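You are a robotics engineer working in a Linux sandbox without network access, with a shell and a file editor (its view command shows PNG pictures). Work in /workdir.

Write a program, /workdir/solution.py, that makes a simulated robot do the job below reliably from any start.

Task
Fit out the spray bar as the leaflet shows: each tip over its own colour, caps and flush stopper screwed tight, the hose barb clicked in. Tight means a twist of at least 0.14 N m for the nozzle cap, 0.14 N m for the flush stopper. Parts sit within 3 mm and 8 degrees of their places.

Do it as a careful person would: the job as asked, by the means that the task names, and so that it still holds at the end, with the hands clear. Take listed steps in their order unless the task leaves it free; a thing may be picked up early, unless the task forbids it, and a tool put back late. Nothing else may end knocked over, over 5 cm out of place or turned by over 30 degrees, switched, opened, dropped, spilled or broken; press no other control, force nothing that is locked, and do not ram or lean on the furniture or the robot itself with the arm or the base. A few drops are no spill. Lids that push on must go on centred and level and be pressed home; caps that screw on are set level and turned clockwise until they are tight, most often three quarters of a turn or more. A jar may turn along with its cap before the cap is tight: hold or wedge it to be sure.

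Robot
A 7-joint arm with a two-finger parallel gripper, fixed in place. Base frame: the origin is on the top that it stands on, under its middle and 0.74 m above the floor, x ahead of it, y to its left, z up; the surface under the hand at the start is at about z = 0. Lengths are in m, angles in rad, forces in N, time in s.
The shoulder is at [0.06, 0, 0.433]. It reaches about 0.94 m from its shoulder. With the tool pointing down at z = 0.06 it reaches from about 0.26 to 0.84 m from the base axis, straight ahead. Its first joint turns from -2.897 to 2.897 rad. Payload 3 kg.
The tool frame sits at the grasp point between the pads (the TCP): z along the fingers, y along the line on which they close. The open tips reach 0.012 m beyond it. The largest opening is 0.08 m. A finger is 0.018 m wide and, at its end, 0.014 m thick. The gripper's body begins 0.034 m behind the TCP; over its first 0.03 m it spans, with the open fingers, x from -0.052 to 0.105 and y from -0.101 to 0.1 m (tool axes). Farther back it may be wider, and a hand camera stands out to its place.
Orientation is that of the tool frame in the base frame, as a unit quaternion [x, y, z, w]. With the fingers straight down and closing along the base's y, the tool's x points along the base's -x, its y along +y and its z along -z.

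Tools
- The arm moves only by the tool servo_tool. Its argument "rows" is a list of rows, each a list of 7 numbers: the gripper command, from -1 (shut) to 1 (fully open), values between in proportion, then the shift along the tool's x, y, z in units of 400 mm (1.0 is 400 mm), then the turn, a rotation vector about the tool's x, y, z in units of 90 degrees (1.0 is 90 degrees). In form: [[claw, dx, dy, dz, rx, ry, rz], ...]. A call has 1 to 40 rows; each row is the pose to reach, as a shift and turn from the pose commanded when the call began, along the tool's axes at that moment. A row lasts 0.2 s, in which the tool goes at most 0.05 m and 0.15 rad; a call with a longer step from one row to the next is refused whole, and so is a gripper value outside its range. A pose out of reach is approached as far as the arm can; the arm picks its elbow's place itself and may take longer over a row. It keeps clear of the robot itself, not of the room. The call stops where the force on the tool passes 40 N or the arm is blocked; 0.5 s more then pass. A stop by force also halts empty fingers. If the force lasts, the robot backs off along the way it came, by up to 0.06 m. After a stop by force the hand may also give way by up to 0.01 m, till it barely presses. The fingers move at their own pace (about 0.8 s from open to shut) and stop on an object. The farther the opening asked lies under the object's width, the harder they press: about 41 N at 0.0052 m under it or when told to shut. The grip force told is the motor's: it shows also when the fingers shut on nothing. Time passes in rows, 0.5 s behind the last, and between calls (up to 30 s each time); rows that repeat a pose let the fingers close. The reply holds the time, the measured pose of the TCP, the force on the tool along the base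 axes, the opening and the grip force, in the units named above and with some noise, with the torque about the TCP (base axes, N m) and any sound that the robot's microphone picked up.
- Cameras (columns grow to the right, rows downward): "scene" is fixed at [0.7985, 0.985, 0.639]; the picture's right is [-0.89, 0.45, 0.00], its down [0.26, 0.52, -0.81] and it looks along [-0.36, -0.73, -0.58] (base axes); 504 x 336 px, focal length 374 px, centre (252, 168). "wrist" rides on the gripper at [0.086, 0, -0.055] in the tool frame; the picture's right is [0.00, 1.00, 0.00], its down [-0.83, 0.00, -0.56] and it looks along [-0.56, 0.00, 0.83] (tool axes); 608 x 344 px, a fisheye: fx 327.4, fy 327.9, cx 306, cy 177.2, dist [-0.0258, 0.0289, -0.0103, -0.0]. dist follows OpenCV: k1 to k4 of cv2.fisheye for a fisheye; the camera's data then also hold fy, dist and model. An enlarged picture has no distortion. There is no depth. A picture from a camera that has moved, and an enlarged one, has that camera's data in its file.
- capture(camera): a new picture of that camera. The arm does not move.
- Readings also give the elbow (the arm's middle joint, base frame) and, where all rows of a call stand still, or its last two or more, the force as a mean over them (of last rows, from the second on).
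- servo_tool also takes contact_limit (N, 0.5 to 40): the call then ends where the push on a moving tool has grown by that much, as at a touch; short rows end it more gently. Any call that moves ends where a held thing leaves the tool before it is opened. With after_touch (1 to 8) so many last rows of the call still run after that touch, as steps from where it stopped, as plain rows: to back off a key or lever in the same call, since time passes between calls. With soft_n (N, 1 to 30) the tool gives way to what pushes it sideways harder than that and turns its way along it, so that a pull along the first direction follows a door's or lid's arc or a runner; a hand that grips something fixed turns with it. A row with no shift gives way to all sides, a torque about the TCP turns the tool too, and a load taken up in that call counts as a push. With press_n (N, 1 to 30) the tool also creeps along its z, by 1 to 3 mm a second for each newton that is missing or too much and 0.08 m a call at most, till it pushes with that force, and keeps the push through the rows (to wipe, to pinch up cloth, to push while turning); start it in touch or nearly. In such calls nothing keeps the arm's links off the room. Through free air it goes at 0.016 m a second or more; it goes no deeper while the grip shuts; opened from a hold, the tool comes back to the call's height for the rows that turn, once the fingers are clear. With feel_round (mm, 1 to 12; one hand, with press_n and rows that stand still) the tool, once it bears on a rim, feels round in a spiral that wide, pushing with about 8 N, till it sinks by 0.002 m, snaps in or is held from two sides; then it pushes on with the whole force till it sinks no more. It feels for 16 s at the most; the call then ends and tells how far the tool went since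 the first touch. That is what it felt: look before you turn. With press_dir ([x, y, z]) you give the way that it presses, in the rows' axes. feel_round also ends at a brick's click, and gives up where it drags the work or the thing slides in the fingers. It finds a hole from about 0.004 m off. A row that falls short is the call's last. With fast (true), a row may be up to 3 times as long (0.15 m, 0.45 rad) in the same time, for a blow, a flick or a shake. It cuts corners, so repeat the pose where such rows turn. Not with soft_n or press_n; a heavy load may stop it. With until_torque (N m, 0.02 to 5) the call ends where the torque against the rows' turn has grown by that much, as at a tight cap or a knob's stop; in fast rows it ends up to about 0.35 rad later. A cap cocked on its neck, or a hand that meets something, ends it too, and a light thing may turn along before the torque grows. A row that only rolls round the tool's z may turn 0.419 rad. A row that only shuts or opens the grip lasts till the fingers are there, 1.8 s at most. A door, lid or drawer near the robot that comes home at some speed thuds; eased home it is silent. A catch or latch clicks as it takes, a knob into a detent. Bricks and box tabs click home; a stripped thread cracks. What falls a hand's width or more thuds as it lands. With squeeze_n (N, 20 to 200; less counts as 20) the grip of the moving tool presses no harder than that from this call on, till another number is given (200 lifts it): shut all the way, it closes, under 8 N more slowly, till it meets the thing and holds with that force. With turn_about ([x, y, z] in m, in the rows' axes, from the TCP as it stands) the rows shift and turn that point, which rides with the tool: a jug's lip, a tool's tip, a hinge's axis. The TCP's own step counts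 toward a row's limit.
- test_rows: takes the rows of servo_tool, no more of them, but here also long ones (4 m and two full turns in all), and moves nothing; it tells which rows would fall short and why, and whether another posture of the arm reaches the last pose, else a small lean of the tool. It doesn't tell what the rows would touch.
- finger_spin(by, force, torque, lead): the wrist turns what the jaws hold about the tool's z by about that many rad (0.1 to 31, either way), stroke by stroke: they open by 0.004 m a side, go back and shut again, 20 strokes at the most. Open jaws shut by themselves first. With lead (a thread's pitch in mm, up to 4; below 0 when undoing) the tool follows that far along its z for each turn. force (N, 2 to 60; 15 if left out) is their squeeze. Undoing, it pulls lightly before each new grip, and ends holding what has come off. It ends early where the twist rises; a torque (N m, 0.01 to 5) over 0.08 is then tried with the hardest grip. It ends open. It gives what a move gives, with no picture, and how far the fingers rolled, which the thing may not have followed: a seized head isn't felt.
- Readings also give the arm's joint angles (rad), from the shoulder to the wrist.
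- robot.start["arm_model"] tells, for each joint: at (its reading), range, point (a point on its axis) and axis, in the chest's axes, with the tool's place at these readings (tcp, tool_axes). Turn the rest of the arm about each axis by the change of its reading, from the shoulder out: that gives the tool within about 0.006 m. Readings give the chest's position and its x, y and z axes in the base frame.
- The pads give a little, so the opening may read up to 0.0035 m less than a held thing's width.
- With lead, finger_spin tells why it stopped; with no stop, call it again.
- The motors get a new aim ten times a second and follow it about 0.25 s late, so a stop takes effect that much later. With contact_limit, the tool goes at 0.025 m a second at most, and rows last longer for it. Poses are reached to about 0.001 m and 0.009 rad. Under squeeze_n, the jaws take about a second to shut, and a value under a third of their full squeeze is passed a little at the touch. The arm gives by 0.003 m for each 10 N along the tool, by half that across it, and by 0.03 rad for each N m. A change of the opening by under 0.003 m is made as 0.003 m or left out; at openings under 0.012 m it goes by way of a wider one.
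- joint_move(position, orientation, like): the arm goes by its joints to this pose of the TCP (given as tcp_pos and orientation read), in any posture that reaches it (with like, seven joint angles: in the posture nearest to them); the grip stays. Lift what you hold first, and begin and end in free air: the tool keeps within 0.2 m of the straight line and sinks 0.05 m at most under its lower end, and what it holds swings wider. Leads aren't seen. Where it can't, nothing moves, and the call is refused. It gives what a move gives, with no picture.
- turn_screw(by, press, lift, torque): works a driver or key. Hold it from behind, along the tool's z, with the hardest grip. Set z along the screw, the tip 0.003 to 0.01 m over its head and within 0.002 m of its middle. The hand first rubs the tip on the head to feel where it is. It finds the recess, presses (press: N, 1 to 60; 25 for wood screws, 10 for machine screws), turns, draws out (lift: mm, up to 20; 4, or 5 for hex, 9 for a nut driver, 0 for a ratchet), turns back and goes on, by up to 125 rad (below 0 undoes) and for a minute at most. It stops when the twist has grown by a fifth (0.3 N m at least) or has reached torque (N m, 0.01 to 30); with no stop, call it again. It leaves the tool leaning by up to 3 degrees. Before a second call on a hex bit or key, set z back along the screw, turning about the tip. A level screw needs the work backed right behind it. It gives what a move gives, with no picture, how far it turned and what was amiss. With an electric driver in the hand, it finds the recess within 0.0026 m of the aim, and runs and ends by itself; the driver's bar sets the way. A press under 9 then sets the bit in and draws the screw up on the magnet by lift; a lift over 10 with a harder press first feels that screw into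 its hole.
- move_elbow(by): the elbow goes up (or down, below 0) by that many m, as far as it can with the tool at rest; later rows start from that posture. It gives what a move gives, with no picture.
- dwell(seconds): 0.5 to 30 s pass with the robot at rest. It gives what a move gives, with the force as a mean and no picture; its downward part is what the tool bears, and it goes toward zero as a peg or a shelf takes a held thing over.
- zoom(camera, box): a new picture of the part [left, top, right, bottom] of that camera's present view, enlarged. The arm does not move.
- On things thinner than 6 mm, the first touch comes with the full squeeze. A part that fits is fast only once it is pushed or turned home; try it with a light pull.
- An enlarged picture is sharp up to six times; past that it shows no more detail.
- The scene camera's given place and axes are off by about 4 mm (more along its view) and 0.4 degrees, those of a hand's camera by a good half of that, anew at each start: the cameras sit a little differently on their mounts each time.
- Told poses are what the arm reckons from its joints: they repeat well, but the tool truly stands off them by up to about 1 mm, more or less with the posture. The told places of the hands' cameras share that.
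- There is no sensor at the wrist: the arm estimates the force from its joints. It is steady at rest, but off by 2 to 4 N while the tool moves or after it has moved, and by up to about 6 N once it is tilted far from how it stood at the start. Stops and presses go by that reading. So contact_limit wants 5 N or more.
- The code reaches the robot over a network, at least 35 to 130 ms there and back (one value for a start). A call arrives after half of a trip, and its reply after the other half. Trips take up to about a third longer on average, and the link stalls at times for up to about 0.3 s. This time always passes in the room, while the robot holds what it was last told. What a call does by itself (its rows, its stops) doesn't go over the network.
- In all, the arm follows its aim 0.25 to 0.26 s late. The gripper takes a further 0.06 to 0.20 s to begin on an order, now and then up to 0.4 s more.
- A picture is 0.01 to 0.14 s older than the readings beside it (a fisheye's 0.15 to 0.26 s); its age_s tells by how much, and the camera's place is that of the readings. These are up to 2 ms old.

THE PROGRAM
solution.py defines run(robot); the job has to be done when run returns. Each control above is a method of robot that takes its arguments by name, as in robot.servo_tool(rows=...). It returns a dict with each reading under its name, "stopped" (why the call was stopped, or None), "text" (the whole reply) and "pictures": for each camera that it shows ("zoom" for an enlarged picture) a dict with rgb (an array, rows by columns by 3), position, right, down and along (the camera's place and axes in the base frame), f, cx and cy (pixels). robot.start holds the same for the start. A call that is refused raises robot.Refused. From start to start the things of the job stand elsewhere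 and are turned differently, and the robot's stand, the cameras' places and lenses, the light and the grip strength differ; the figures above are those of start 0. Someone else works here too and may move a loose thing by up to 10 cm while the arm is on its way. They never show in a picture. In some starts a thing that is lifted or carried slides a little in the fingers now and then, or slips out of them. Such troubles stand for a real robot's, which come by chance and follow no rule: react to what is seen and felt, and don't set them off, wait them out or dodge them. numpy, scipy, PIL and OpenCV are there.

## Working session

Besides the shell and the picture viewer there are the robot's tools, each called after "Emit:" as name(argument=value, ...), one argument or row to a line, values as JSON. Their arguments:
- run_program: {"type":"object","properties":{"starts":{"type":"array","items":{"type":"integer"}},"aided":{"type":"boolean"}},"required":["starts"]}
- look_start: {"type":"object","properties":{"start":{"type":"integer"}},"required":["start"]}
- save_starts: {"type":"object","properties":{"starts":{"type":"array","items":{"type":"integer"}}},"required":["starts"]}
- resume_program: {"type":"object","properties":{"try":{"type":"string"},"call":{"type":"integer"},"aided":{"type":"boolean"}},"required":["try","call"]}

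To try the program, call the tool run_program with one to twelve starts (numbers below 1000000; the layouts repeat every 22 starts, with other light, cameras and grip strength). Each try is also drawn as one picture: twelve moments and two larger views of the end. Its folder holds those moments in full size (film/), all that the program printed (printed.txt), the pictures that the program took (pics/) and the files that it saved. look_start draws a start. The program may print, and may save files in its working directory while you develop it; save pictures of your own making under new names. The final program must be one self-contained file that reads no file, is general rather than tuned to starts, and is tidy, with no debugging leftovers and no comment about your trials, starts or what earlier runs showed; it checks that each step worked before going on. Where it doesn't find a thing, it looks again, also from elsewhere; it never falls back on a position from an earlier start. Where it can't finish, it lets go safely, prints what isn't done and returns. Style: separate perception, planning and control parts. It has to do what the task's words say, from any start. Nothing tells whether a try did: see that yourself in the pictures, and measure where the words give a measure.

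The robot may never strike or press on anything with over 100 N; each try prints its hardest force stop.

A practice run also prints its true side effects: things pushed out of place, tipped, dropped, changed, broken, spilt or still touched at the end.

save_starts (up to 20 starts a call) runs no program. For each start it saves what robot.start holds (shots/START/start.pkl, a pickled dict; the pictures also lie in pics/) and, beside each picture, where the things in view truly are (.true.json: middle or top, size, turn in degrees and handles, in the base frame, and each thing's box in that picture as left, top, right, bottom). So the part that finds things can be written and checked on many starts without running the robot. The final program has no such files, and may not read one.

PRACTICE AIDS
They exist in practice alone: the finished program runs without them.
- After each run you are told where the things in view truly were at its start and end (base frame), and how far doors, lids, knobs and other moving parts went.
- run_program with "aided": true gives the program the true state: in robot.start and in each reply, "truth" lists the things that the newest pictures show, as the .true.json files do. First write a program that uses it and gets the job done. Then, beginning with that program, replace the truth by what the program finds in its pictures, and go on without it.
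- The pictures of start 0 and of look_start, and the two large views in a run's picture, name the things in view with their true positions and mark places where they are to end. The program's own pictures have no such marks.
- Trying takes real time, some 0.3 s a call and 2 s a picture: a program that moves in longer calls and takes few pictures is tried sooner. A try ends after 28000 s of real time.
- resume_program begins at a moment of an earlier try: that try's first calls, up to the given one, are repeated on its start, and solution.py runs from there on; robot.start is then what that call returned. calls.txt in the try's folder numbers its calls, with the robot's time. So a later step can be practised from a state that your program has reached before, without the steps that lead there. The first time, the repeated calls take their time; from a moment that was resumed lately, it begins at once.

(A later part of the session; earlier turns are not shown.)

```bash
cd /workdir && cat src/g_arm.py
```

```text
# ---------------------------------------------------------------------------- control

class Setback(Exception):
    """A step went wrong, but another look and another try may mend it."""


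class DeadEnd(Exception):
    """The job can't go on."""


class Arm:
    """Moves the arm and the fingers, and keeps the newest reading."""

    def __init__(self, robot):
        self.robot, self.reading = robot, robot.start
        self.kinematics = Kinematics(robot.start)
        self.claw = 1.0
        self.aim = self.pose     # the pose last commanded, from which rows are reckoned

    @property
    def pose(self):
        return tool_pose(self.reading)

    @property
    def posture(self):
        return np.array(self.reading["joint angles"])

    @property
    def gap(self):
        return self.reading["finger_gap"]

    @property
    def holding(self):
        return self.claw == -1 and self.gap > 2 * MM

    def _take(self, reading, aim):
        self.reading = reading
        distance, angle = aim.gap_to(self.pose)
        self.aim = aim if distance < 1.4 * MM and angle < 0.016 and not reading["stopped"] else self.pose
        return reading["stopped"]

    def servo(self, steps, **options):
        """Runs rows of a shift (m) and a turn (rad) in the tool's axes; tells why they stopped short, if they did."""
        steps = np.asarray(steps, float)
        rows = [[self.claw, *row] for row in (steps / np.repeat([0.4, np.pi / 2], 3)).tolist()]
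        return self._take(self.robot.servo_tool(rows=rows, **options), self.aim @ Pose(steps[-1, :3], turn(steps[-1, 3:])))

    def follow(self, poses, **options):
        for first in range(0, len(poses), 40):
            steps = [self.aim.inverse() @ pose for pose in poses[first:first + 40]]
            if stopped := self.servo([[*step.p, *rotvec_of(step.R)] for step in steps], **options):
                return stopped
        return None

    def move(self, goal, pace=0.012, **options):
        """Goes straight to the pose, by pace metres in a row."""
        return self.follow(line(self.aim, goal, pace), **options)

    def feel_along(self, poses, slow=0.008, force=7):
        """Goes through the poses, the last slow metres creeping, and stops at a touch. Tells how far short it stayed."""
        goal, way = poses[-1], poses[-1].p - poses[-2].p
        near = goal.shifted(-min(slow, np.linalg.norm(way)) * unit(way))
        corners = [self.aim, *poses[:-1], near]
        rows = [pose for a, b in zip(corners, corners[1:]) for pose in line(a, b, 5 * MM) + [b]] + line(near, goal, 1.5 * MM)
        return goal.gap_to(self.pose)[0] if self.follow(rows, contact_limit=force) else 0.0

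    def open(self, gap):
        claw = float(np.clip(gap / 0.04 - 1, -0.99, 1))
        if abs(claw - self.claw) > 0.03 or self.claw == -1:
            self.claw = claw
            self.servo([np.zeros(6)])

    def grip(self, squeeze=200):
        self.claw = -1.0
        self.servo([np.zeros(6)], squeeze_n=squeeze)

    def swing(self, posture):
        """Goes to the posture along the straight line of the joints."""
        p, R = (x[0] for x in self.kinematics.forward(posture)[:2])
        try:
            return self._take(self.robot.joint_move(position=p.tolist(), orientation=Rotation.from_matrix(R).as_quat().tolist(),
                                                    like=posture.tolist()), Pose(p, R))
        except self.robot.Refused:
            postures = np.linspace(self.posture, posture, int(np.abs(posture - self.posture).sum() / 0.05) + 2)[1:]
            poses = [Pose(p, R) for p, R in zip(*self.kinematics.forward(postures)[:2])]
            return next(filter(None, (self.follow(poses[k:k + 20]) for k in range(0, len(poses), 20))), None)


class Scout:
    """Takes the hand about the room, takes pictures, and keeps the site up to date."""

    def __init__(self, robot):
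        self.robot, self.arm, self.eye, self.site = robot, Arm(robot), Eye(robot.start), Site()
        self.surveys = []

    def planner(self, without=None):
        return Planner(self.arm.kinematics, room_of(self.site, without), self.arm.posture)

    def go(self, ways, load=None):
        """Takes the hand to the beginning of the first of the ways that it can get to, and returns that way."""
        for way in itertools.islice(ways, 6):
            route = self.planner().route(way.posture, self.arm.gap if load else way.gap, load)
            if route is None:
                continue
            if not load:
                self.arm.open(way.gap)
            for posture in route:
                if stopped := self.arm.swing(posture):
                    raise Setback(f"stopped on the way: {stopped}")
            if self.arm.pose.gap_to(way.poses[0])[0] > 0.02:
                raise Setback("the arm didn't get where it was sent")
            return way
        raise Setback("no free way leads there")

    def picture(self, box):
        time.sleep(0.3)
        return View(self.robot.zoom(camera="wrist", box=box)["pictures"]["zoom"], self.arm.pose, self.arm.gap, self.eye)

    def snap(self, target, half):
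        return self.picture(self.eye.box(self.arm.pose, target, half))

    def look_at(self, target, distance, tilt, half, unlike=(), **options):
        """A view of what lies within half of the target, from another side than the views in unlike."""
        rays = [target - view.camera.p for view in unlike]
        gap = 0.08 if half > 0.1 or options.get("aside") else self.arm.gap
        self.go(self.planner().viewpoints(self.eye, target, distance, tilt, gap, rays, **options))
        return self.snap(target, half)

    def explore(self):
        """Finds the bar, the leaflet and the parts, and learns where the camera truly sits."""
        self.arm.move(self.arm.pose.shifted(max(0.42 - self.arm.pose.p[2], 0) * UP), 0.03)
        overviews = self.find_bar()
        self.surveys = [self.survey(along, -0.02, 0.46) for along in (0, 0.28, -0.26)]
        self.site.leaflet = find_leaflet(overviews + self.surveys, self.site.bar) or self.site.leaflet
        self.gauge_ports()
        self.read_knobs()
        for view in self.surveys:
            self.site.take_in(view)

    def find_bar(self):
        views, (width, height) = [], self.eye.frame.tolist()
        for azimuth in np.radians((0, 50, -50, 100, -100)):
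            R = tool_axes(azimuth + np.pi, -angle_between(self.eye.told.axis, UP))
            self.go(self.planner().sift([Way([Pose(0.45 * flat(azimuth) + 0.62 * UP - R @ self.eye.told.p, R)], 0.01, 0)]))
            views += [self.picture([left, 0, left + height, height]) for left in (0, width - height)]
            self.eye.learn_table(views)
            bar = find_bar(views)
            leaflet = bar and find_leaflet(views, bar)
            if leaflet:
                break
        if bar is None:
            raise DeadEnd("the spray bar can't be found")
        self.site.bar, self.site.leaflet = bar, leaflet
        return views

    def survey(self, along, across, distance, unlike=()):
        """A wide view from above of a place in the bar's frame."""
        return self.look_at(self.site.bar.pose.apply([along, across, 0]), distance, 15 * bool(unlike), distance, unlike, leeway=15)

    def gauge_ports(self):
        """Looks at the empty bores from all sides, at several distances and all over the picture."""
        rough, views, sightings = self.site.bar, [], []
        plan = zip(itertools.cycle((NOZZLES[1], NOZZLES[0], FLUSH, NOZZLES[1], NOZZLES[2], INLET)), itertools.cycle((0.22, 0.17, 0.15, 0.15, 0.24)),
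                   itertools.cycle(((0, (0,)), (20, (0,)), (-20, (0,)), (15, (90, -90)))))
        for port, distance, (aside, rolls) in itertools.islice(plan, 20):
            earlier = views[-2:] + [s.view for s in sightings if s.port is port]
            views.append(self.look_at(self.site.bar.mouth(port), distance, 30, 0.03, earlier, aside=aside, rolls=rolls, leeway=10))
            if sighting := find_bore(views[-1], self.site.bar, port, 15 * MM if len(sightings) < 3 else 5 * MM):
                sightings.append(sighting)
                self.site.bar, misfit = calibrate(self.eye, rough, sightings)
                if len(sightings) > 5 and np.abs(misfit).max() > 4:
                    del sightings[np.abs(misfit).max(1).argmax()]
                elif len(sightings) >= 12:
                    return
        if len(sightings) < 5:
            raise DeadEnd("the bar's ports can't be made out")
        self.site.bar = calibrate(self.eye, rough, sightings)[0]

    def read_knobs(self):
        bar = self.site.bar
        for port in NOZZLES:
            knob = bar.pose.apply(KNOB + [port.along * MM, 0, 0])
            bar.paints[port] = read_knob(self.surveys, bar, port) or read_knob([self.look_at(knob, 0.2, 10, 0.04)], bar, port)
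            if bar.paints[port] is None:
                raise DeadEnd(f"the colour of the {port.name} can't be told")

    def scan(self, place):
        self.site.take_in(self.look_at(place * [1, 1, 0], 0.36, 0, 0.36, leeway=15))

    def find(self, kind):
        """A loose part of the kind, seen closely from two sides. Looks further and further afield for it."""
        refuted = []
        stations = ((along, across) for across in (0.14, -0.13, 0.01, 0.3) for along in (0, 0.22, -0.22, 0.44, -0.44))
        for _ in range(40):
            guesses = [thing for thing in self.site.loose
                       if thing.kind is kind and sum(np.linalg.norm(thing.middle - place) < 0.012 for place in refuted) < 2]
            if guesses:
                guess = max(guesses, key=lambda thing: thing.match)
                if thing := self.examine(guess):
                    return thing
                refuted.append(guess.middle)
                self.scan(guess.middle)
            elif station := next(stations, None):
                with contextlib.suppress(Setback):
                    self.site.take_in(self.survey(*station, 0.34))
            else:
                break
        raise DeadEnd(f"no {kind.name} can be found")

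    def examine(self, guess):
        """The part that lies about where the guess does, or None."""
        site, kind, views, thing = self.site, guess.kind, [], guess
        site.forget(guess)
        while len(views) < 2 or (len(views) < 3 and thing.match < 0.7):
            views.append(self.look_at(thing.middle, 0.17, 25, 0.06, views))
            place = thing.middle * [1, 1, 0] + np.clip(thing.floor, site.bar.level, None) * UP
            thing = identify(views, kind, place, site.fixtures, 0.02 if len(views) == 1 else 0.012)
            if thing is None or thing.match < 0.4:
                return None
        for view in views:
            site.take_in(view)
        if thing.match < 0.58:
            return None
        site.loose = [other for other in site.loose if np.linalg.norm(other.middle - thing.middle) > kind.size] + [thing]
        return thing
```

```bash
cd /workdir && cat src/h_job.py; cat tools/wrap.py tools/build.sh tools/tr.sh tools/ed.py tools/dev.py
```

```text
class Fitter:
    """Does the leaflet's steps, and checks each of them."""

    def __init__(self, robot):
        self.scout = Scout(robot)
        self.arm, self.site = self.scout.arm, self.scout.site
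        self.load, self.lay = None, None     # the held part in the tool's frame, and as it lay before

    def steps(self):
        for kinds in ([STRAINER] * 3, [SEAL] * 3, [TIPS[self.site.bar.paints[port]] for port in NOZZLES], [CAP] * 3):
            yield from zip(kinds, NOZZLES)
        yield from ((BARB, INLET), (STOPPER, FLUSH))

    def do(self, kind, port):
        thing = None
        for _ in range(8):
            try:
                thing = thing or self.bring(kind, port)
                if kind is BARB:
                    thing = self.press_home(thing, port)
                elif kind.winged:
                    thing = self.screw_down(thing, port)
                self.site.fitted.append(thing)
                return
            except Setback as setback:
                print(f"{kind.name}, {port.name}: {setback}")
                self.empty_hand()
                thing = thing and self.check_seat(thing, port)
        raise DeadEnd(f"the {kind.name} doesn't go onto the {port.name}")

    def bring(self, kind, port):
        """Fetches a part and sets it on its port. One that lies awkwardly is first laid into the open."""
        seat = self.site.seat(kind, port)
        for _ in range(3):
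            thing = self.scout.find(kind)
            planner = self.scout.planner(thing)
            if grasp := planner.transfer(thing, seat):
                self.pick(thing, [grasp])
                if thing := self.check_seat(self.put(seat, port), port):
                    return thing
                self.scout.scan(seat.p)
                raise Setback("it doesn't sit right")
            self.pick(thing, planner.grasps(thing, itertools.chain(grasp_poses(thing), pinch_poses(thing))))
            self.lay_down()
        raise Setback("it can't be taken so that it fits")

    def pick(self, thing, grasps):
        grasp = self.scout.go(grasps)
        view, others = self.scout.snap(thing.middle, 0.04), self.site.around(thing)
        now = thing
        if visible_share(view, thing, others) > 0.4:
            now = fit([view], thing, (1 * MM, 1 * MM, 0.2 * MM, 0.01, 0.01, 0.03), others=others, reach=2 * MM)
            if now.match < 0.4 or np.linalg.norm(now.middle - thing.middle) > 3 * MM:
                raise Setback("it isn't where it was")
        poses = [pose.shifted(now.middle - thing.middle) for pose in grasp.poses]
        sink = 2.5 * MM if thing.kind is SEAL and not thing.perched else 0
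        if self.arm.feel_along(poses[:-1] + [poses[-1].shifted(-sink * UP)]) > sink + 2.5 * MM:
            self.site.bumps += fingers(self.arm.pose.shifted(4 * MM * unit(poses[-1].p - poses[-2].p)), self.arm.gap)
            self.leave(poses)
            raise Setback("the fingers met something")
        self.arm.grip(20 if thing.kind is SEAL else 200)
        if not -4.5 * MM < self.arm.gap - grasp.note < 2 * MM:
            self.arm.open(grasp.gap)
            self.leave(poses)
            raise Setback("the fingers missed it")
        self.site.forget(thing)
        tool = self.arm.pose
        self.load, self.lay = in_hand(now, tool.shifted(tool.R[:, 1] * tool.local(poses[-1].p)[1])), thing
        self.leave(poses)
        self.look_in_hand()

    def leave(self, poses):
        """Goes back out along the poses, from the stretch that the hand has got to."""
        here = self.arm.pose.p
        detours = [np.linalg.norm(a.p - here) + np.linalg.norm(b.p - here) - a.gap_to(b)[0] for a, b in zip(poses, poses[1:])]
        for pose in poses[np.argmin(detours)::-1]:
            if self.arm.move(pose):
                self.arm.move(pose)

    def look_in_hand(self):
        if not self.arm.holding:
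            raise Setback("it slipped out of the fingers")
        view = self.scout.snap(self.arm.pose.apply(self.load.middle), 1.5 * self.load.kind.size + 4 * MM)
        load = fit_in_hand(view, self.load, [])
        if load.match > 0.55:
            self.load = load

    def put(self, seat, port):
        """Sets the held part on the port and lets go. Returns it as it should now sit."""
        kind = self.load.kind
        way = self.scout.go(self.scout.planner().placings(self.load, self.arm.gap, seat), self.load)
        for nudge in np.array([(0, 0), (1.2, 0), (-1.2, 0), (0, 1.2), (0, -1.2), (2.4, 0), (-2.4, 0)]) * MM:
            self.look_in_hand()
            way = next(self.scout.planner().placings(self.load, self.arm.gap, way.note, step=360), None)
            if way is None:
                raise Setback("it has shifted in the fingers")
            side = way.poses[0].R[:, 1]
            hover, goal = (pose.shifted(nudge[0] * np.cross(side, UP) + nudge[1] * side) for pose in way.poses)
            beyond = 0.5 * MM + (kind.depths[1] - kind.depths[0]) * MM
            short = self.arm.feel_along([hover, goal.shifted(-beyond * UP)], self.clearance(kind, port) + beyond, 6) - beyond
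            if short < 2 * MM:
                thing = Thing(kind, Pose(seat.p, way.note.R))
                self.release(way.gap, hover)
                return thing
            self.arm.move(hover)
        raise Setback("it doesn't go in")

    def clearance(self, kind, port):
        """How far over its seat a part is still clear of the port and of what is on it."""
        mouth = self.site.bar.mouth(port)
        tops = [thing.pose.apply(thing.kind.points)[:, 2].max() for thing in self.site.fitted
                if np.linalg.norm((thing.middle - mouth)[:2]) < 0.01]
        return max([mouth[2], *tops]) - self.site.seat(kind, port).p[2] + 3 * MM

    def release(self, gap, hover):
        self.arm.open(gap)
        self.load = None
        self.arm.move(hover, 0.01)

    def lay_down(self):
        """Lays the held part on bare table, as it lay before."""
        kind, planner = self.load.kind, self.scout.planner()
        places = free_places(self.site, self.scout.surveys, self.arm.pose.p)[:30:3]
        ways = (way for place in places for way in itertools.islice(
            planner.placings(self.load, self.arm.gap, kind.resting(place, self.lay.pose.R)), 2))
        way = self.scout.go(ways, self.load)
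        self.arm.feel_along([way.poses[0], way.poses[-1].shifted(-0.5 * MM * UP)])
        self.release(way.gap, way.poses[0])
        self.site.note(Thing(kind, way.note))

    def empty_hand(self):
        """After a setback: lays down what is still held, or looks for what has slipped out."""
        if self.load and self.arm.holding:
            with contextlib.suppress(Setback):
                self.lay_down()
        if self.load:
            self.load = None
            with contextlib.suppress(Setback):
                self.scout.scan(self.arm.pose.p)

    def check_seat(self, thing, port):
        """The part as it is seen to sit on its port, or None. In doubt, it is looked at from another side."""
        views = [self.scout.snap(thing.middle, 0.035)]
        while not (seated := sits_right(views[-1], thing, self.site)) and len(views) < 4:
            with self.site.also(thing):
                if thing.kind is SEAL and len(views) % 2:
                    self.pat_down(thing)
                views.append(self.scout.look_at(thing.middle, 0.16, 40, 0.035, views))
        return seated

    def pat_down(self, seal):
        """Presses a seal that hangs askew down round the strainer's stem."""
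        top = seal.pose.p + (2 * SEAL.centre[2] + FINGER.points[:, 2].max() + 1.5 * MM) * UP
        way = self.scout.go(self.scout.planner().sift(
            [Way([Pose(top + 0.03 * UP, R), Pose(top, R)], 11 * MM, 0) for R in map(tool_axes, np.radians(np.arange(0, 360, 30)))], least=0))
        self.arm.feel_along([way.poses[0], way.poses[-1].shifted(-2.5 * MM * UP)], 0.012)
        self.arm.move(way.poses[0])

    def take_from_above(self, thing, across, width, height):
        """Brings the upright hand over a part on its port, wound back as far as the wrist allows."""
        top = thing.pose.p + height * MM * UP
        ways = []
        for sign in (1, -1):
            pose = Pose(top, tool_axes(heading(sign * thing.pose.R @ flat(across)) - np.pi / 2))
            ways.append(Way([pose.shifted(0.045 * UP), pose], width, 0))
        return self.scout.go(self.scout.planner().sift(ways))

    def screw_down(self, thing, port):
        """Turns a cap or the stopper clockwise, half a turn at a time, till it is tight."""
        kind = thing.kind
        hold = SCREW_HOLDS[kind]
        with self.site.also(thing):
            way = self.take_from_above(thing, *hold)
        if self.arm.feel_along(way.poses) > 2 * MM:
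            self.leave(way.poses)
            raise Setback("the fingers met something")
        pose, travel, turned = way.poses[-1], (kind.depths[1] - kind.depths[0]) * MM, 0.0
        tight = False
        while not tight and turned < 7 * np.pi:
            while self.arm.posture[6] > -0.9:
                self.arm.servo([[0, 0, 0, 0, 0, -angle] for angle in np.linspace(0, np.pi, 10)[1:]])
                pose = pose.turned(np.pi * UP)
            self.arm.move(pose)
            self.arm.grip()
            angle, tight = self.twist(press=turned == 0)
            turned += angle
            self.arm.open(way.gap)
            pose = Pose(way.poses[-1].p - min(travel, 2 * MM * turned / (2 * np.pi)) * UP, pose.turned(-angle * UP).R)
        self.arm.move(pose.shifted(0.045 * UP), 0.012)
        spin = turn(-turned * UP)
        home = Thing(kind, Pose(self.site.seat(kind, port, 1).p, spin @ thing.pose.R))
        if not tight or not (home := self.check_seat(home, port)):
            raise Setback("it doesn't screw down")
        return home

    def twist(self, press):
        """Turns what the fingers hold by half a turn. Returns the angle turned and whether it has come tight."""
        turned = 0.0
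        while turned < np.pi - 0.05:
            before = self.arm.pose.R
            angles = np.linspace(0, np.pi - turned, int((np.pi - turned) / 0.2) + 2)[1:]
            stopped = self.arm.servo([[0, 0, angle / np.pi * MM, 0, 0, angle] for angle in angles], until_torque=0.35,
                                     **({"press_n": 5} if press else {}))
            turned += (-rotvec_of(self.arm.pose.R @ before.T)[2] + 1) % (2 * np.pi) - 1
            if not stopped:
                break
            self.arm.servo([[0, 0, 0, 0, 0, angle] for angle in (0.02, 0.04)])
            if self.arm.reading["moment"][2] > 0.38:
                return turned, True
            turned += 0.04
        return turned, False

    def press_home(self, thing, port):
        """Presses the barb down with the shut fingers till it clicks and its collar lies on the port."""
        home = Thing(BARB, Pose(self.site.seat(BARB, port, 1).p, thing.pose.R))
        top = home.pose.p + (2 * BARB.centre[2] + FINGER.points[:, 2].max()) * UP
        ways = [Way([Pose(top + 0.045 * UP, R), Pose(top, R)], 0.0, 0) for R in map(tool_axes, np.radians(np.arange(0, 360, 30)))]
        planner = self.scout.planner()
        with self.site.also(thing):
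            way = self.scout.go(planner.sift(ways))
        self.arm.feel_along([way.poses[0], way.poses[-1].shifted(-0.015 * UP)], 0.03, 34)
        self.arm.move(way.poses[0])
        if not (home := self.check_seat(home, port)):
            raise Setback("it doesn't click home")
        return home

    def stand_clear(self):
        if self.load and self.arm.holding:
            with contextlib.suppress(Setback):
                self.lay_down()
        self.arm.move(self.arm.pose.shifted(max(0.17 - self.arm.pose.p[2], 0) * UP), contact_limit=15)


SCREW_HOLDS = {CAP: (np.pi / 2, 0.056, 18), STOPPER: (np.pi / 2, 0.044, 27)}


def run(robot):
    fitter, done = Fitter(robot), 0
    try:
        fitter.scout.explore()
        for kind, port in fitter.steps():
            fitter.do(kind, port)
            print(f"{kind.name}, {port.name}: done")
            done += 1
    except (Setback, DeadEnd, robot.Refused) as trouble:
        print(f"Not done: {trouble}")
    fitter.stand_clear()


# ======================= development only: tracing
import pickle as _pk, functools as _ft
np.set_printoptions(precision=4, suppress=True, linewidth=200)
_LOG=[]; _T0=time.time(); _S={}; _TR=open('trace.txt','w')
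def _p(*a):
    print(*a,file=_TR,flush=True)
def _d(x):
    if isinstance(x,Thing):
        return '<%s %s fl%.1f tilt%.0f yaw%.0f m%.2f>'%(x.kind.name,np.round(x.middle*1000,1),x.floor*1000,np.degrees(angle_between(x.pose.axis,UP)),np.degrees(heading(x.pose.R[:,0] if abs(x.pose.axis[2])>0.9 else x.pose.axis)),x.match)
    if isinstance(x,Way):
        R=x.poses[-1].R; return '<way %s c%.1f pitch%.0f yaw%.0f n%d gap%.0f>'%(np.round(x.poses[-1].p*1000,1),x.cost,-np.degrees(np.arcsin(R[2,0])),np.degrees(heading(np.cross(R[:,1],UP))),len(x.poses),x.gap*1000)
    if isinstance(x,(Kind,Port)): return x.name
    if isinstance(x,Pose): return str(np.round(x.p*1000,1))
    if isinstance(x,View): return '<view %d>'%getattr(x,'n',-1)
    if isinstance(x,float): return '%.4f'%x
    if isinstance(x,(list,tuple)): return '['+' '.join(map(_d,x[:3]))+']' if len(x)<6 else '[%d]'%len(x)
    return str(x)[:60] if isinstance(x,(int,str,bool,type(None),np.ndarray)) else type(x).__name__
def _wrap(owner,name,show=True):
    f=getattr(owner,name) if not isinstance(owner,dict) else owner[name]
    @_ft.wraps(f)
    def g(*a,**k):
        t=time.time(); args=' '.join(_d(x) for x in a[(0 if isinstance(owner,dict) else 1):])
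        if show is None: _p('>>',name,args)
        try: r=f(*a,**k)
        except Exception as e:
            _p('  !',name,type(e).__name__,e); raise
        if show: _p('  ',name,args,'->',_d(r),'(%.1fs)'%(time.time()-t))
        return r
    owner.__setitem__(name,g) if isinstance(owner,dict) else setattr(owner,name,g)
_KEYS=('clock','tcp_pos','orientation','wrist_force','moment','finger_gap','finger_force','joint angles','elbow','chest position','chest axes','joints allow','truth','mean force')
class _Robot:
    def __init__(s,r): s.r=r; s.start=r.start; s.Refused=r.Refused; s.n=0; s.truth=r.start.get('truth')
    def __getattr__(s,name):
        def f(**k):
            s.n+=1; t=time.time()
            try: l=getattr(s.r,name)(**k)
            except s.Refused as e: _p('   #%d'%s.n,name,'REFUSED',e); raise
            if name=='zoom': s.truth=l.get('truth'); return l
            x=[y[:110] for y in l['text'].split('\n') if not y.startswith(_KEYS)]
            if x: _S.setdefault('sounds',[]).append(x)
            _p('     #%d'%s.n,name[:5],len(k.get('rows',[])),{a:b for a,b in k.items() if a not in('rows','position','orientation','like')} or '','t%.0f'%l['clock'],np.round(np.array(l['tcp_pos'])*1000,1),'F',l['wrist_force'],'Mz',l['moment'][2],'gap',round(l['finger_gap']*1000,1),'q7',l['joint angles'][6],
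               'qerr%.2f'%np.abs(np.array(k['like'])-l['joint angles']).max() if 'like' in k else '',x or '','(%.1fs)'%(time.time()-t))
            return l
        return f
_pic=Scout.picture
def _picture(self,box):
    v=_pic(self,box); v.n=len(_LOG); _S['scout']=self
    _LOG.append(dict(jpg=cv2.imencode('.png',v.rgb)[1],f=v.f,c=v.centre,tool=(v.tool.p,v.tool.R),gap=v.gap,call=self.robot.n,truth=self.robot.truth,q=self.arm.posture,
        loose=[(t.kind.name,t.pose.p,t.pose.R,t.match) for t in self.site.loose],fitted=[(t.kind.name,t.pose.p,t.pose.R,t.match) for t in self.site.fitted]))
    tr=self.robot.truth or []
    c=v.on_level(v.frame/2,0.03); near=[t for t in tr if 'leaflet' not in t['name'] and np.linalg.norm(v.project(np.array(t['centre']))-v.frame/2)<130] if v.f>900 else []
    _p('     #%d'%self.robot.n,'view',v.n,*['TRUE %s %s tilt%s yaw%s z%s'%(t['name'],t['centre'],t['tilt'],t['yaw'],t.get('foot_top_z')) for t in near])
    return v
Scout.picture=_picture
_fih=fit_in_hand
def fit_in_hand(view,load,others):
    t=time.time(); r=_fih(view,load,others); _LOG[view.n]['load']=[(x.kind.name,x.pose.p,x.pose.R,x.match) for x in(load,r)]
    _p('   in hand',_d(Thing(r.kind,view.tool@r.pose,r.match)),'moved',np.round((r.middle-load.middle)*1000,1),np.round(np.degrees(rotvec_of(r.pose.R@load.pose.R.T)),1),'(%.1fs)'%(time.time()-t)); return r
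_fit=fit
def fit(views,thing,*a,**k):
    r=_fit(views,thing,*a,**k)
    if _sys._getframe(1).f_code.co_name in('pick','sits_right'): _p('   fit',_d(views),_d(r),'moved',np.round((r.middle-thing.middle)*1000,1))
    return r
import sys as _sys
_cal=calibrate
def calibrate(eye,bar,S):
    b,res=_cal(eye,bar,S); m=eye.told.inverse()@eye.mount
    _p('   calib',len(S),'bar',np.round(b.pose.p*1000,1),'%.2f'%np.degrees(heading(b.pose.R[:,0])),'mount',np.round(m.p*1000,1),np.round(rotvec_of(m.R)*1000,1),'res',np.round(np.abs(res).max(0),1)); return b,res
for _n in('paint_agrees','sits_right','find_bar','find_leaflet','read_knob'): _wrap(globals(),_n)
for _n in('go','examine'): _wrap(Scout,_n)
for _n in('transfer',): _wrap(Planner,_n)
_wrap(Site,'take_in'); _wrap(Arm,'feel_along')
for _n in('do','pick','put','lay_down','screw_down','press_home','empty_hand','check_seat','pat_down'): _wrap(Fitter,_n,None)
_wrap(Scout,'scan',None); _wrap(Fitter,'twist')
_ex=Scout.explore
def _explore(self):
    _ex(self)
    for t in self.site.loose: _p('   loose',_d(t),np.round(self.site.bar.pose.local(t.middle)[:2],3))
Scout.explore=_explore
_run=run
def run(robot):
    try: _run(_Robot(robot))
    finally:
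        sc=_S.get('scout'); print('real %.0f s'%(time.time()-_T0),'views',len(_LOG))
        if sc and sc.site.bar:
            P=lambda p:p and (p.p,p.R)
            _pk.dump(dict(views=_LOG,start=robot.start,mount=P(sc.eye.mount),table=sc.eye.table,bar=P(sc.site.bar.pose),offsets={p.name:o for p,o in sc.site.bar.offsets.items()},leaflet=P(sc.site.leaflet)),open('log.pkl','wb'))
#!/bin/sh
# build.sh [dev [extra.py]] : writes solution.py
cd /workdir
if [ "$1" = dev ]; then cat src/[a-z]_*.py tools/wrap.py $2 > solution.py; else cat src/[a-z]_*.py > solution.py; fi
python3 -c "exec(compile(open('solution.py').read().replace(\"open('trace.txt','w')\",'None'),'solution.py','exec'))"
#!/bin/sh
# tr.sh RUN FROM_PATTERN N : compact trace
f=$(ls -d /workdir/runs/$1* | tail -1)/trace.txt
grep -v "take_in\|   go " $f | sed 's/ q7 [-0-9.]* / /; s/ ([0-9.]*s)$//; s/stopped in row \([0-9]*\): the force on the tool changed.*/TOUCH r\1/; s/TRUE nozzle /T /g; s/contact_limit/cl/' | cut -c1-${W:-190} | grep -m1 -A$3 -- "$2"
def sub(path,*pairs):
    path='/workdir/src/'+path if '/' not in path else path; s=open(path).read()
    for a,b in zip(pairs[::2],pairs[1::2]):
        if isinstance(a,tuple):
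            i=s.index(a[0]); j=s.index(a[1],i+1) if a[1] else len(s); s=s[:i]+b+s[j:]
        else:
            assert s.count(a)==1,(s.count(a),a); s=s.replace(a,b)
    open(path,'w').write(s)
"""exec'd by the offline scripts: loads src and adds drawing helpers"""
import glob,pickle,sys,time
for _f in sorted(glob.glob('src/[a-z]_*.py')): exec(compile(open(_f).read(),_f,'exec'))
from tools.data import *
from tools.mont import mont
np.set_printoptions(precision=4,suppress=True,linewidth=170)
def view_of(l,eye): return View(l['pic'],tool_pose(l['arm']),l['arm']['finger_gap'],eye)
def bgr(v): return np.ascontiguousarray(v.rgb[...,::-1])
def draw_solids(im,v,solids,c=(0,255,0)):
    for piece,pose in solids:
        cv2.polylines(im,[cv2.convexHull(np.round(np.clip(v.project(pose.apply(piece.points)),-1e4,1e4)*16).astype(np.int32))],True,c,1,cv2.LINE_AA,4)
    return im
def draw_thing(im,v,t,c=(0,255,0),others=()):
    _,px,_=outline(v,t,others)
    for p in px: cv2.circle(im,tuple(np.round(p*16).astype(int)),10,c,-1,cv2.LINE_AA,4)
    return im
def crop(im,c,h,out=None):
    o=out or 2*h; z=o/(2*h)
    return cv2.warpAffine(im,np.array([[z,0,o/2-z*c[0]],[0,z,o/2-z*c[1]]]),(o,o),flags=cv2.INTER_CUBIC)
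def label(im,t,row=0): cv2.putText(im,t,(3,13+14*row),0,0.45,(0,255,255),1); return im
def tilt_of(p): return np.degrees(angle_between(p.axis,UP))
CAL=pickle.load(open('/workdir/tools/calib.pkl','rb'))
def setup(r):
    L=log(r); eye=Eye(L[-1]['start']); eye.learn_table([view_of(l,eye) for l in L if l['tag']=='over'])
    c=CAL[r]; eye.mount=Pose(c[0],c[1]); return L,eye,Bar(Pose(c[2],c[3]),dict(zip(NOZZLES,('yellow','purple','green'))),{})
def zoomed(v,P,half,out=600,gain=1.5):
    import copy; v=copy.copy(v); c=v.project(P); h=half*v.scale(P); z=out/(2*h)
    im=crop(np.clip(bgr(v)*gain,0,255).astype(np.uint8),c,h,out); v.centre=(v.centre-c)*z+out/2; v.f*=z; v.frame=np.array([out,out]); return im,v
def start0():
    L=pickle.load(open('runs/007_start0/log.pkl','rb')); eye=Eye(pickle.load(open('shots/0/start.pkl','rb')))
    eye.learn_table([view_of(l,eye) for l in L[32:]])
    bar=Bar(Pose(np.array([0.435,0.2717,0]),turn(np.pi/4*UP)),{},{})
    P=dict(F=FLUSH,Y=NOZZLES[0],P=NOZZLES[1],G=NOZZLES[2],I=INLET)
    S=[find_bore(view_of(l,eye),bar,P[l['tag'][4]],0.006) for l in L if l['tag'].startswith('port')]
    S=[s for s in S if s and angle_between(s.view.camera.R@s.place,-UP)>0.3]
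    bar,res=calibrate(eye,bar,S); return L,eye,bar,res
KN={'nozzle strainer':STRAINER,'rubber seal':SEAL,'nozzle cap':CAP,'hose barb':BARB,'flush stopper':STOPPER,**{p+' nozzle tip':k for p,k in TIPS.items()}}
LEAF={r:Pose(*x) for r,x in pickle.load(open('/workdir/tools/leaf.pkl','rb')).items()}
def true_things(r,L=None):
    """things from the truth; lying ones by the pictures"""
    L,eye,bar=setup(r); out=[]
    for t in L[-1]['truth']:
        if t['name'] not in KN: continue
        k=KN[t['name']]
        if t['tilt']==0 and not k.winged: out.append(Thing(k,Pose(np.array([*t['centre'][:2],t['foot_top_z'][0]]),np.eye(3)))); continue
        V=[view_of(l,eye) for l in L if l['tag'] in(t['name'],'survey')]; V=[v for v in V if v.holds(v.project(np.array(t['centre'])),15) and not v.cover(v.fingers,3)[tuple(v.project(np.array(t['centre'])).astype(int)[::-1])]]
        V.sort(key=lambda v:-v.f); fl=0.005*(t['foot_top_z'][0]>0.003) if t['tilt']==0 else 0.005*(t['centre'][2]>0.0125)
        f=identify(V[:1],k,np.array([*t['centre'][:2],fl]),bar.solids,0.012)
        out.append(Thing(k,f.pose.shifted([0,0,fl-f.floor]),f.match))
    return out
KB={k.name:k for k in KINDS}
def load(run):
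    """a dev run's log: (log, eye, site, view getter)"""
    r=sorted(glob.glob('runs/%s*'%run))[-1] if not run.startswith('runs') else run
    G=pickle.load(open(r+'/log.pkl','rb')); eye=Eye(G['start']); eye.table=G['table']; eye.mount=Pose(*G['mount']); site=Site()
    site.bar=Bar(Pose(*G['bar']),{}, {p:G['offsets'][p.name] for p in PORTS if p.name in G['offsets']}); site.leaflet=G['leaflet'] and Pose(*G['leaflet'])
    def V(n):
        l=G['views'][n]; site.loose,site.fitted=([Thing(KB[k],Pose(p,R),m) for k,p,R,m in l[x]] for x in('loose','fitted'))
        v=View(dict(rgb=cv2.imdecode(l['jpg'],1),f=l['f'],cx=l['c'][0],cy=l['c'][1]),Pose(*l['tool']),l['gap'],eye); v.n=n; v.truth=l['truth']
        v.loads=[Thing(KB[k],v.tool@Pose(p,R),m) for k,p,R,m in l.get('load',[])]
        return v
    return G,eye,site,V
def sheet(ims,cols,out='/tmp/m.png'):
    ims=list(ims); ims+=[np.zeros_like(ims[0])]*(-len(ims)%cols); cv2.imwrite(out,np.vstack([np.hstack(ims[i:i+cols]) for i in range(0,len(ims),cols)]))
def draw_terms(im,w,v,t,others=(),span=0.6*MM):
    P,px,nr=outline(v,t,others); off,cl=find_edges(v,t.kind.paint,px,nr,max(span*v.scale(t.middle),2))
    for p,o,c,n in zip(w.project(P),off,cl,nr):
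        good=c>0.5 and abs(o)/v.scale(t.middle)<0.4*MM
        cv2.circle(im,tuple(np.round(p*16).astype(int)),20,(0,255,0) if good else (0,255,255) if c>0.5 else (0,0,255),-1,cv2.LINE_AA,4)
    return im
```

View /workdir/start0/pics/000_scene.png

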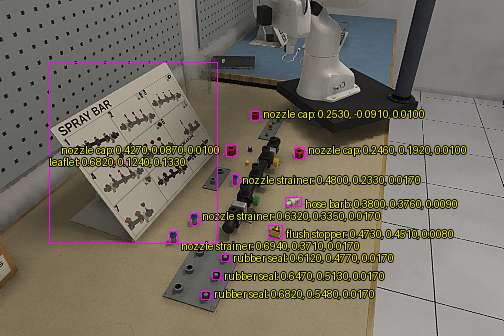

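```bash
cd /workdir && ls runs/016_start67 && W=230 tools/tr.sh 016_start67 ">> do seal middle" 60
```

```text
calls.txt
film
film.png
log.pkl
pics
printed.txt
solution.py
trace.txt
>> do seal middle nozzle
     #432 joint 0  t818 [645.6 365.4  96.8] F [0.8, 0.2, 1.4] Mz -0.16 gap 10.9 qerr0.05 
     #433 view 137
     #434 joint 0  t823 [647.6 375.  100.7] F [1.9, -0.2, 1.4] Mz -0.18 gap 10.9 qerr0.00 
     #435 view 138
   examine <seal [649.  368.6  10.9] fl9.4 tilt0 yaw2 m0.91> -> <seal [647.5 370.4  15.9] fl14.4 tilt0 yaw0 m0.87>
   transfer <seal [647.5 370.4  15.9] fl14.4 tilt0 yaw0 m0.87> [470.3 165.6  78.4] -> <way [647.5 370.4  24.4] c0.3 pitch-0 yaw80 n2 gap29>
>> pick <seal [647.5 370.4  15.9] fl14.4 tilt0 yaw0 m0.87> [<way [647.5 370.4  24.4] c0.3 pitch-0 yaw80 n2 gap29>]
     #436 servo 1  t826 [647.7 375.  100.8] F [1.8, -0.1, 1.4] Mz -0.17 gap 28.9  
     #437 joint 0  t827 [648.2 370.1  85.1] F [1.0, 0.3, 1.9] Mz -0.14 gap 28.9 qerr0.01 
     #438 view 139 TRUE rubber seal [0.647, 0.371, 0.017] tilt0 yaw-135.0 z[0.015, 0.018]
   fit [<view 139>] <seal [647.6 370.9  15.8] fl14.3 tilt0 yaw0 m1.00> moved [ 0.   0.6 -0. ]
     #439 servo 20 {'cl': 7} t832 [647.9 370.8  24.8] F [1.5, 1.0, 2.6] Mz -0.07 gap 28.9  
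   feel_along [[647.6 370.9  84.3] [647.6 370.9  24.3]] -> 0.0000
     #440 servo 1 {'squeeze_n': 20} t834 [647.9 370.7  24.8] F [1.6, 1.1, 2.7] Mz -0.07 gap 15.8  
     #441 servo 5  t835 [647.3 370.7  84.4] F [2.3, 0.3, 1.5] Mz 0.0 gap 15.8  
     #442 view 140 TRUE rubber seal [0.647, 0.371, 0.076] tilt1 yaw-135.0 z[0.074, 0.078]
   in hand <seal [647.5 371.3  75.5] fl73.9 tilt1 yaw0 m1.00> moved [-0.4 -0.1 -0.1] [0.8 0.3 0. ]
>> put [470.3 165.6  78.4] middle nozzle
     #443 joint 0  t838 [469.9 164.5 137.1] F [2.5, 0.4, 1.3] Mz -0.25 gap 15.8 qerr0.01 
     #444 view 141 TRUE rubber seal [0.47, 0.165, 0.129] tilt1 yaw-120.0 z[0.127, 0.131]
   in hand <seal [469.8 165.2 128.2] fl126.6 tilt1 yaw15 m1.00> moved [-0.  -0.   0.1] [0.3 0.2 0.1]
     #445 servo 18 {'cl': 6} t843 [470.2 165.2  94.9] F [1.8, 0.2, 1.0] Mz -0.14 gap 15.8  ['TOUCH r18
   feel_along [[470.5 164.8 137.3] [470.5 164.8  91.8]] 0.0107 6 -> 0.0031
     #446 servo 4  t844 [470.8 164.5 137.2] F [1.3, 0.4, -1.6] Mz -0.01 gap 15.8  
     #447 view 142 TRUE rubber seal [0.471, 0.165, 0.129] tilt1 yaw-119.0 z[0.128, 0.131]
   in hand <seal [470.6 165.3 128.2] fl126.7 tilt0 yaw15 m1.00> moved [-0. -0.  0.] [0.1 0.1 0.1]
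     #448 servo 18 {'cl': 6} t849 [470.2 165.9  95. ] F [1.4, 0.8, 1.1] Mz -0.09 gap 15.8  ['TOUCH r17
   feel_along [[470.4 165.9 137.4] [470.4 165.9  91.9]] 0.0107 6 -> 0.0031
     #449 servo 4  t850 [471.1 165.3 137.3] F [2.3, 0.7, -0.3] Mz -0.25 gap 15.8  
     #450 view 143 TRUE rubber seal [0.471, 0.166, 0.129] tilt0 yaw-120.0 z[0.127, 0.131]
   in hand <seal [470.8 166.2 128.3] fl126.8 tilt0 yaw15 m1.00> moved [-0.1  0.   0. ] [0.1 0.2 0.1]
     #451 servo 18 {'cl': 6} t854 [470.9 163.4  96. ] F [1.2, 0.8, 2.8] Mz -0.19 gap 15.8  ['TOUCH r17
   feel_along [[470.7 163.4 137.4] [470.7 163.4  91.9]] 0.0107 6 -> 0.0041
     #452 servo 4  t856 [470.6 163.5 137.9] F [2.0, 0.0, 1.5] Mz 0.04 gap 15.8  
     #453 view 144 TRUE rubber seal [0.47, 0.164, 0.129] tilt0 yaw-119.0 z[0.128, 0.131]
   in hand <seal [470.3 164.4 128.8] fl127.3 tilt0 yaw15 m1.00> moved [-0. -0.  0.] [0.  0.1 0.1]
     #454 servo 18 {'cl': 6} t860 [470.  164.5  95.3] F [2.7, 0.1, 1.9] Mz -0.14 gap 15.8  ['TOUCH r17
   feel_along [[469.4 164.5 137. ] [469.4 164.5  91.5]] 0.0107 6 -> 0.0039
     #455 servo 4  t862 [468.6 163.9 137.4] F [2.7, -0.1, -0.2] Mz -0.13 gap 15.8  
     #456 view 145 TRUE rubber seal [0.469, 0.164, 0.129] tilt1 yaw-119.0 z[0.127, 0.131]
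   in hand <seal [468.3 164.9 128.3] fl126.8 tilt0 yaw15 m1.00> moved [-0. -0.  0.] [0.  0.1 0.1]
     #457 servo 18 {'cl': 6} t866 [471.6 164.5  95.7] F [1.8, 0.3, 3.2] Mz -0.12 gap 15.8  ['TOUCH r17
   feel_along [[471.8 164.6 136.9] [471.8 164.6  91.4]] 0.0107 6 -> 0.0043
     #458 servo 4  t868 [471.1 165.  136.8] F [2.7, -0.2, -0.5] Mz -0.15 gap 15.8  
     #459 view 146 TRUE rubber seal [0.471, 0.166, 0.128] tilt1 yaw-119.0 z[0.127, 0.13]
   in hand <seal [470.8 166.1 127.7] fl126.2 tilt0 yaw15 m1.00> moved [-0.  0.  0.] [-0.  0.  0.]
     #460 servo 18 {'cl': 6} t872 [469.5 167.2  96.8] F [1.8, -0.9, 1.5] Mz -0.02 gap 15.8  ['TOUCH r16
   feel_along [[470.4 166.9 137. ] [470.4 166.9  91.5]] 0.0107 6 -> 0.0054
     #461 servo 4  t873 [470.8 166.2 136.5] F [0.9, 0.4, 0.5] Mz -0.11 gap 15.8  
     #462 view 147 TRUE rubber seal [0.471, 0.167, 0.128] tilt0 yaw-119.0 z[0.127, 0.13]
   in hand <seal [470.5 167.4 127.4] fl125.9 tilt0 yaw15 m1.00> moved [-0.1  0.   0. ] [0.1 0.2 0.1]
     #463 servo 18 {'cl': 6} t878 [471.4 161.4  96.6] F [1.2, 1.7, 2.0] Mz 0.02 gap 15.8  ['TOUCH r16
   feel_along [[470.8 162.  137. ] [470.8 162.   91.5]] 0.0107 6 -> 0.0051
     #464 servo 4  t879 [470.5 162.1 136.9] F [2.9, 1.5, 1.1] Mz -0.05 gap 15.8  
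  ! put Setback it doesn't go in
>> empty_hand 
>> lay_down 
     #465 joint 0  t881 [430.5 324.3  57.6] F [0.4, 0.1, 1.1] Mz -0.11 gap 15.8 qerr0.04 
     #466 servo 17 {'cl': 7} t885 [431.1 324.8  12.9] F [0.5, 1.2, 3.7] Mz -0.08 gap 15.8  ['TOUCH r17
   feel_along [[430.7 324.4  57.8] [430.7 324.4  12.3]] -> 0.0008
```

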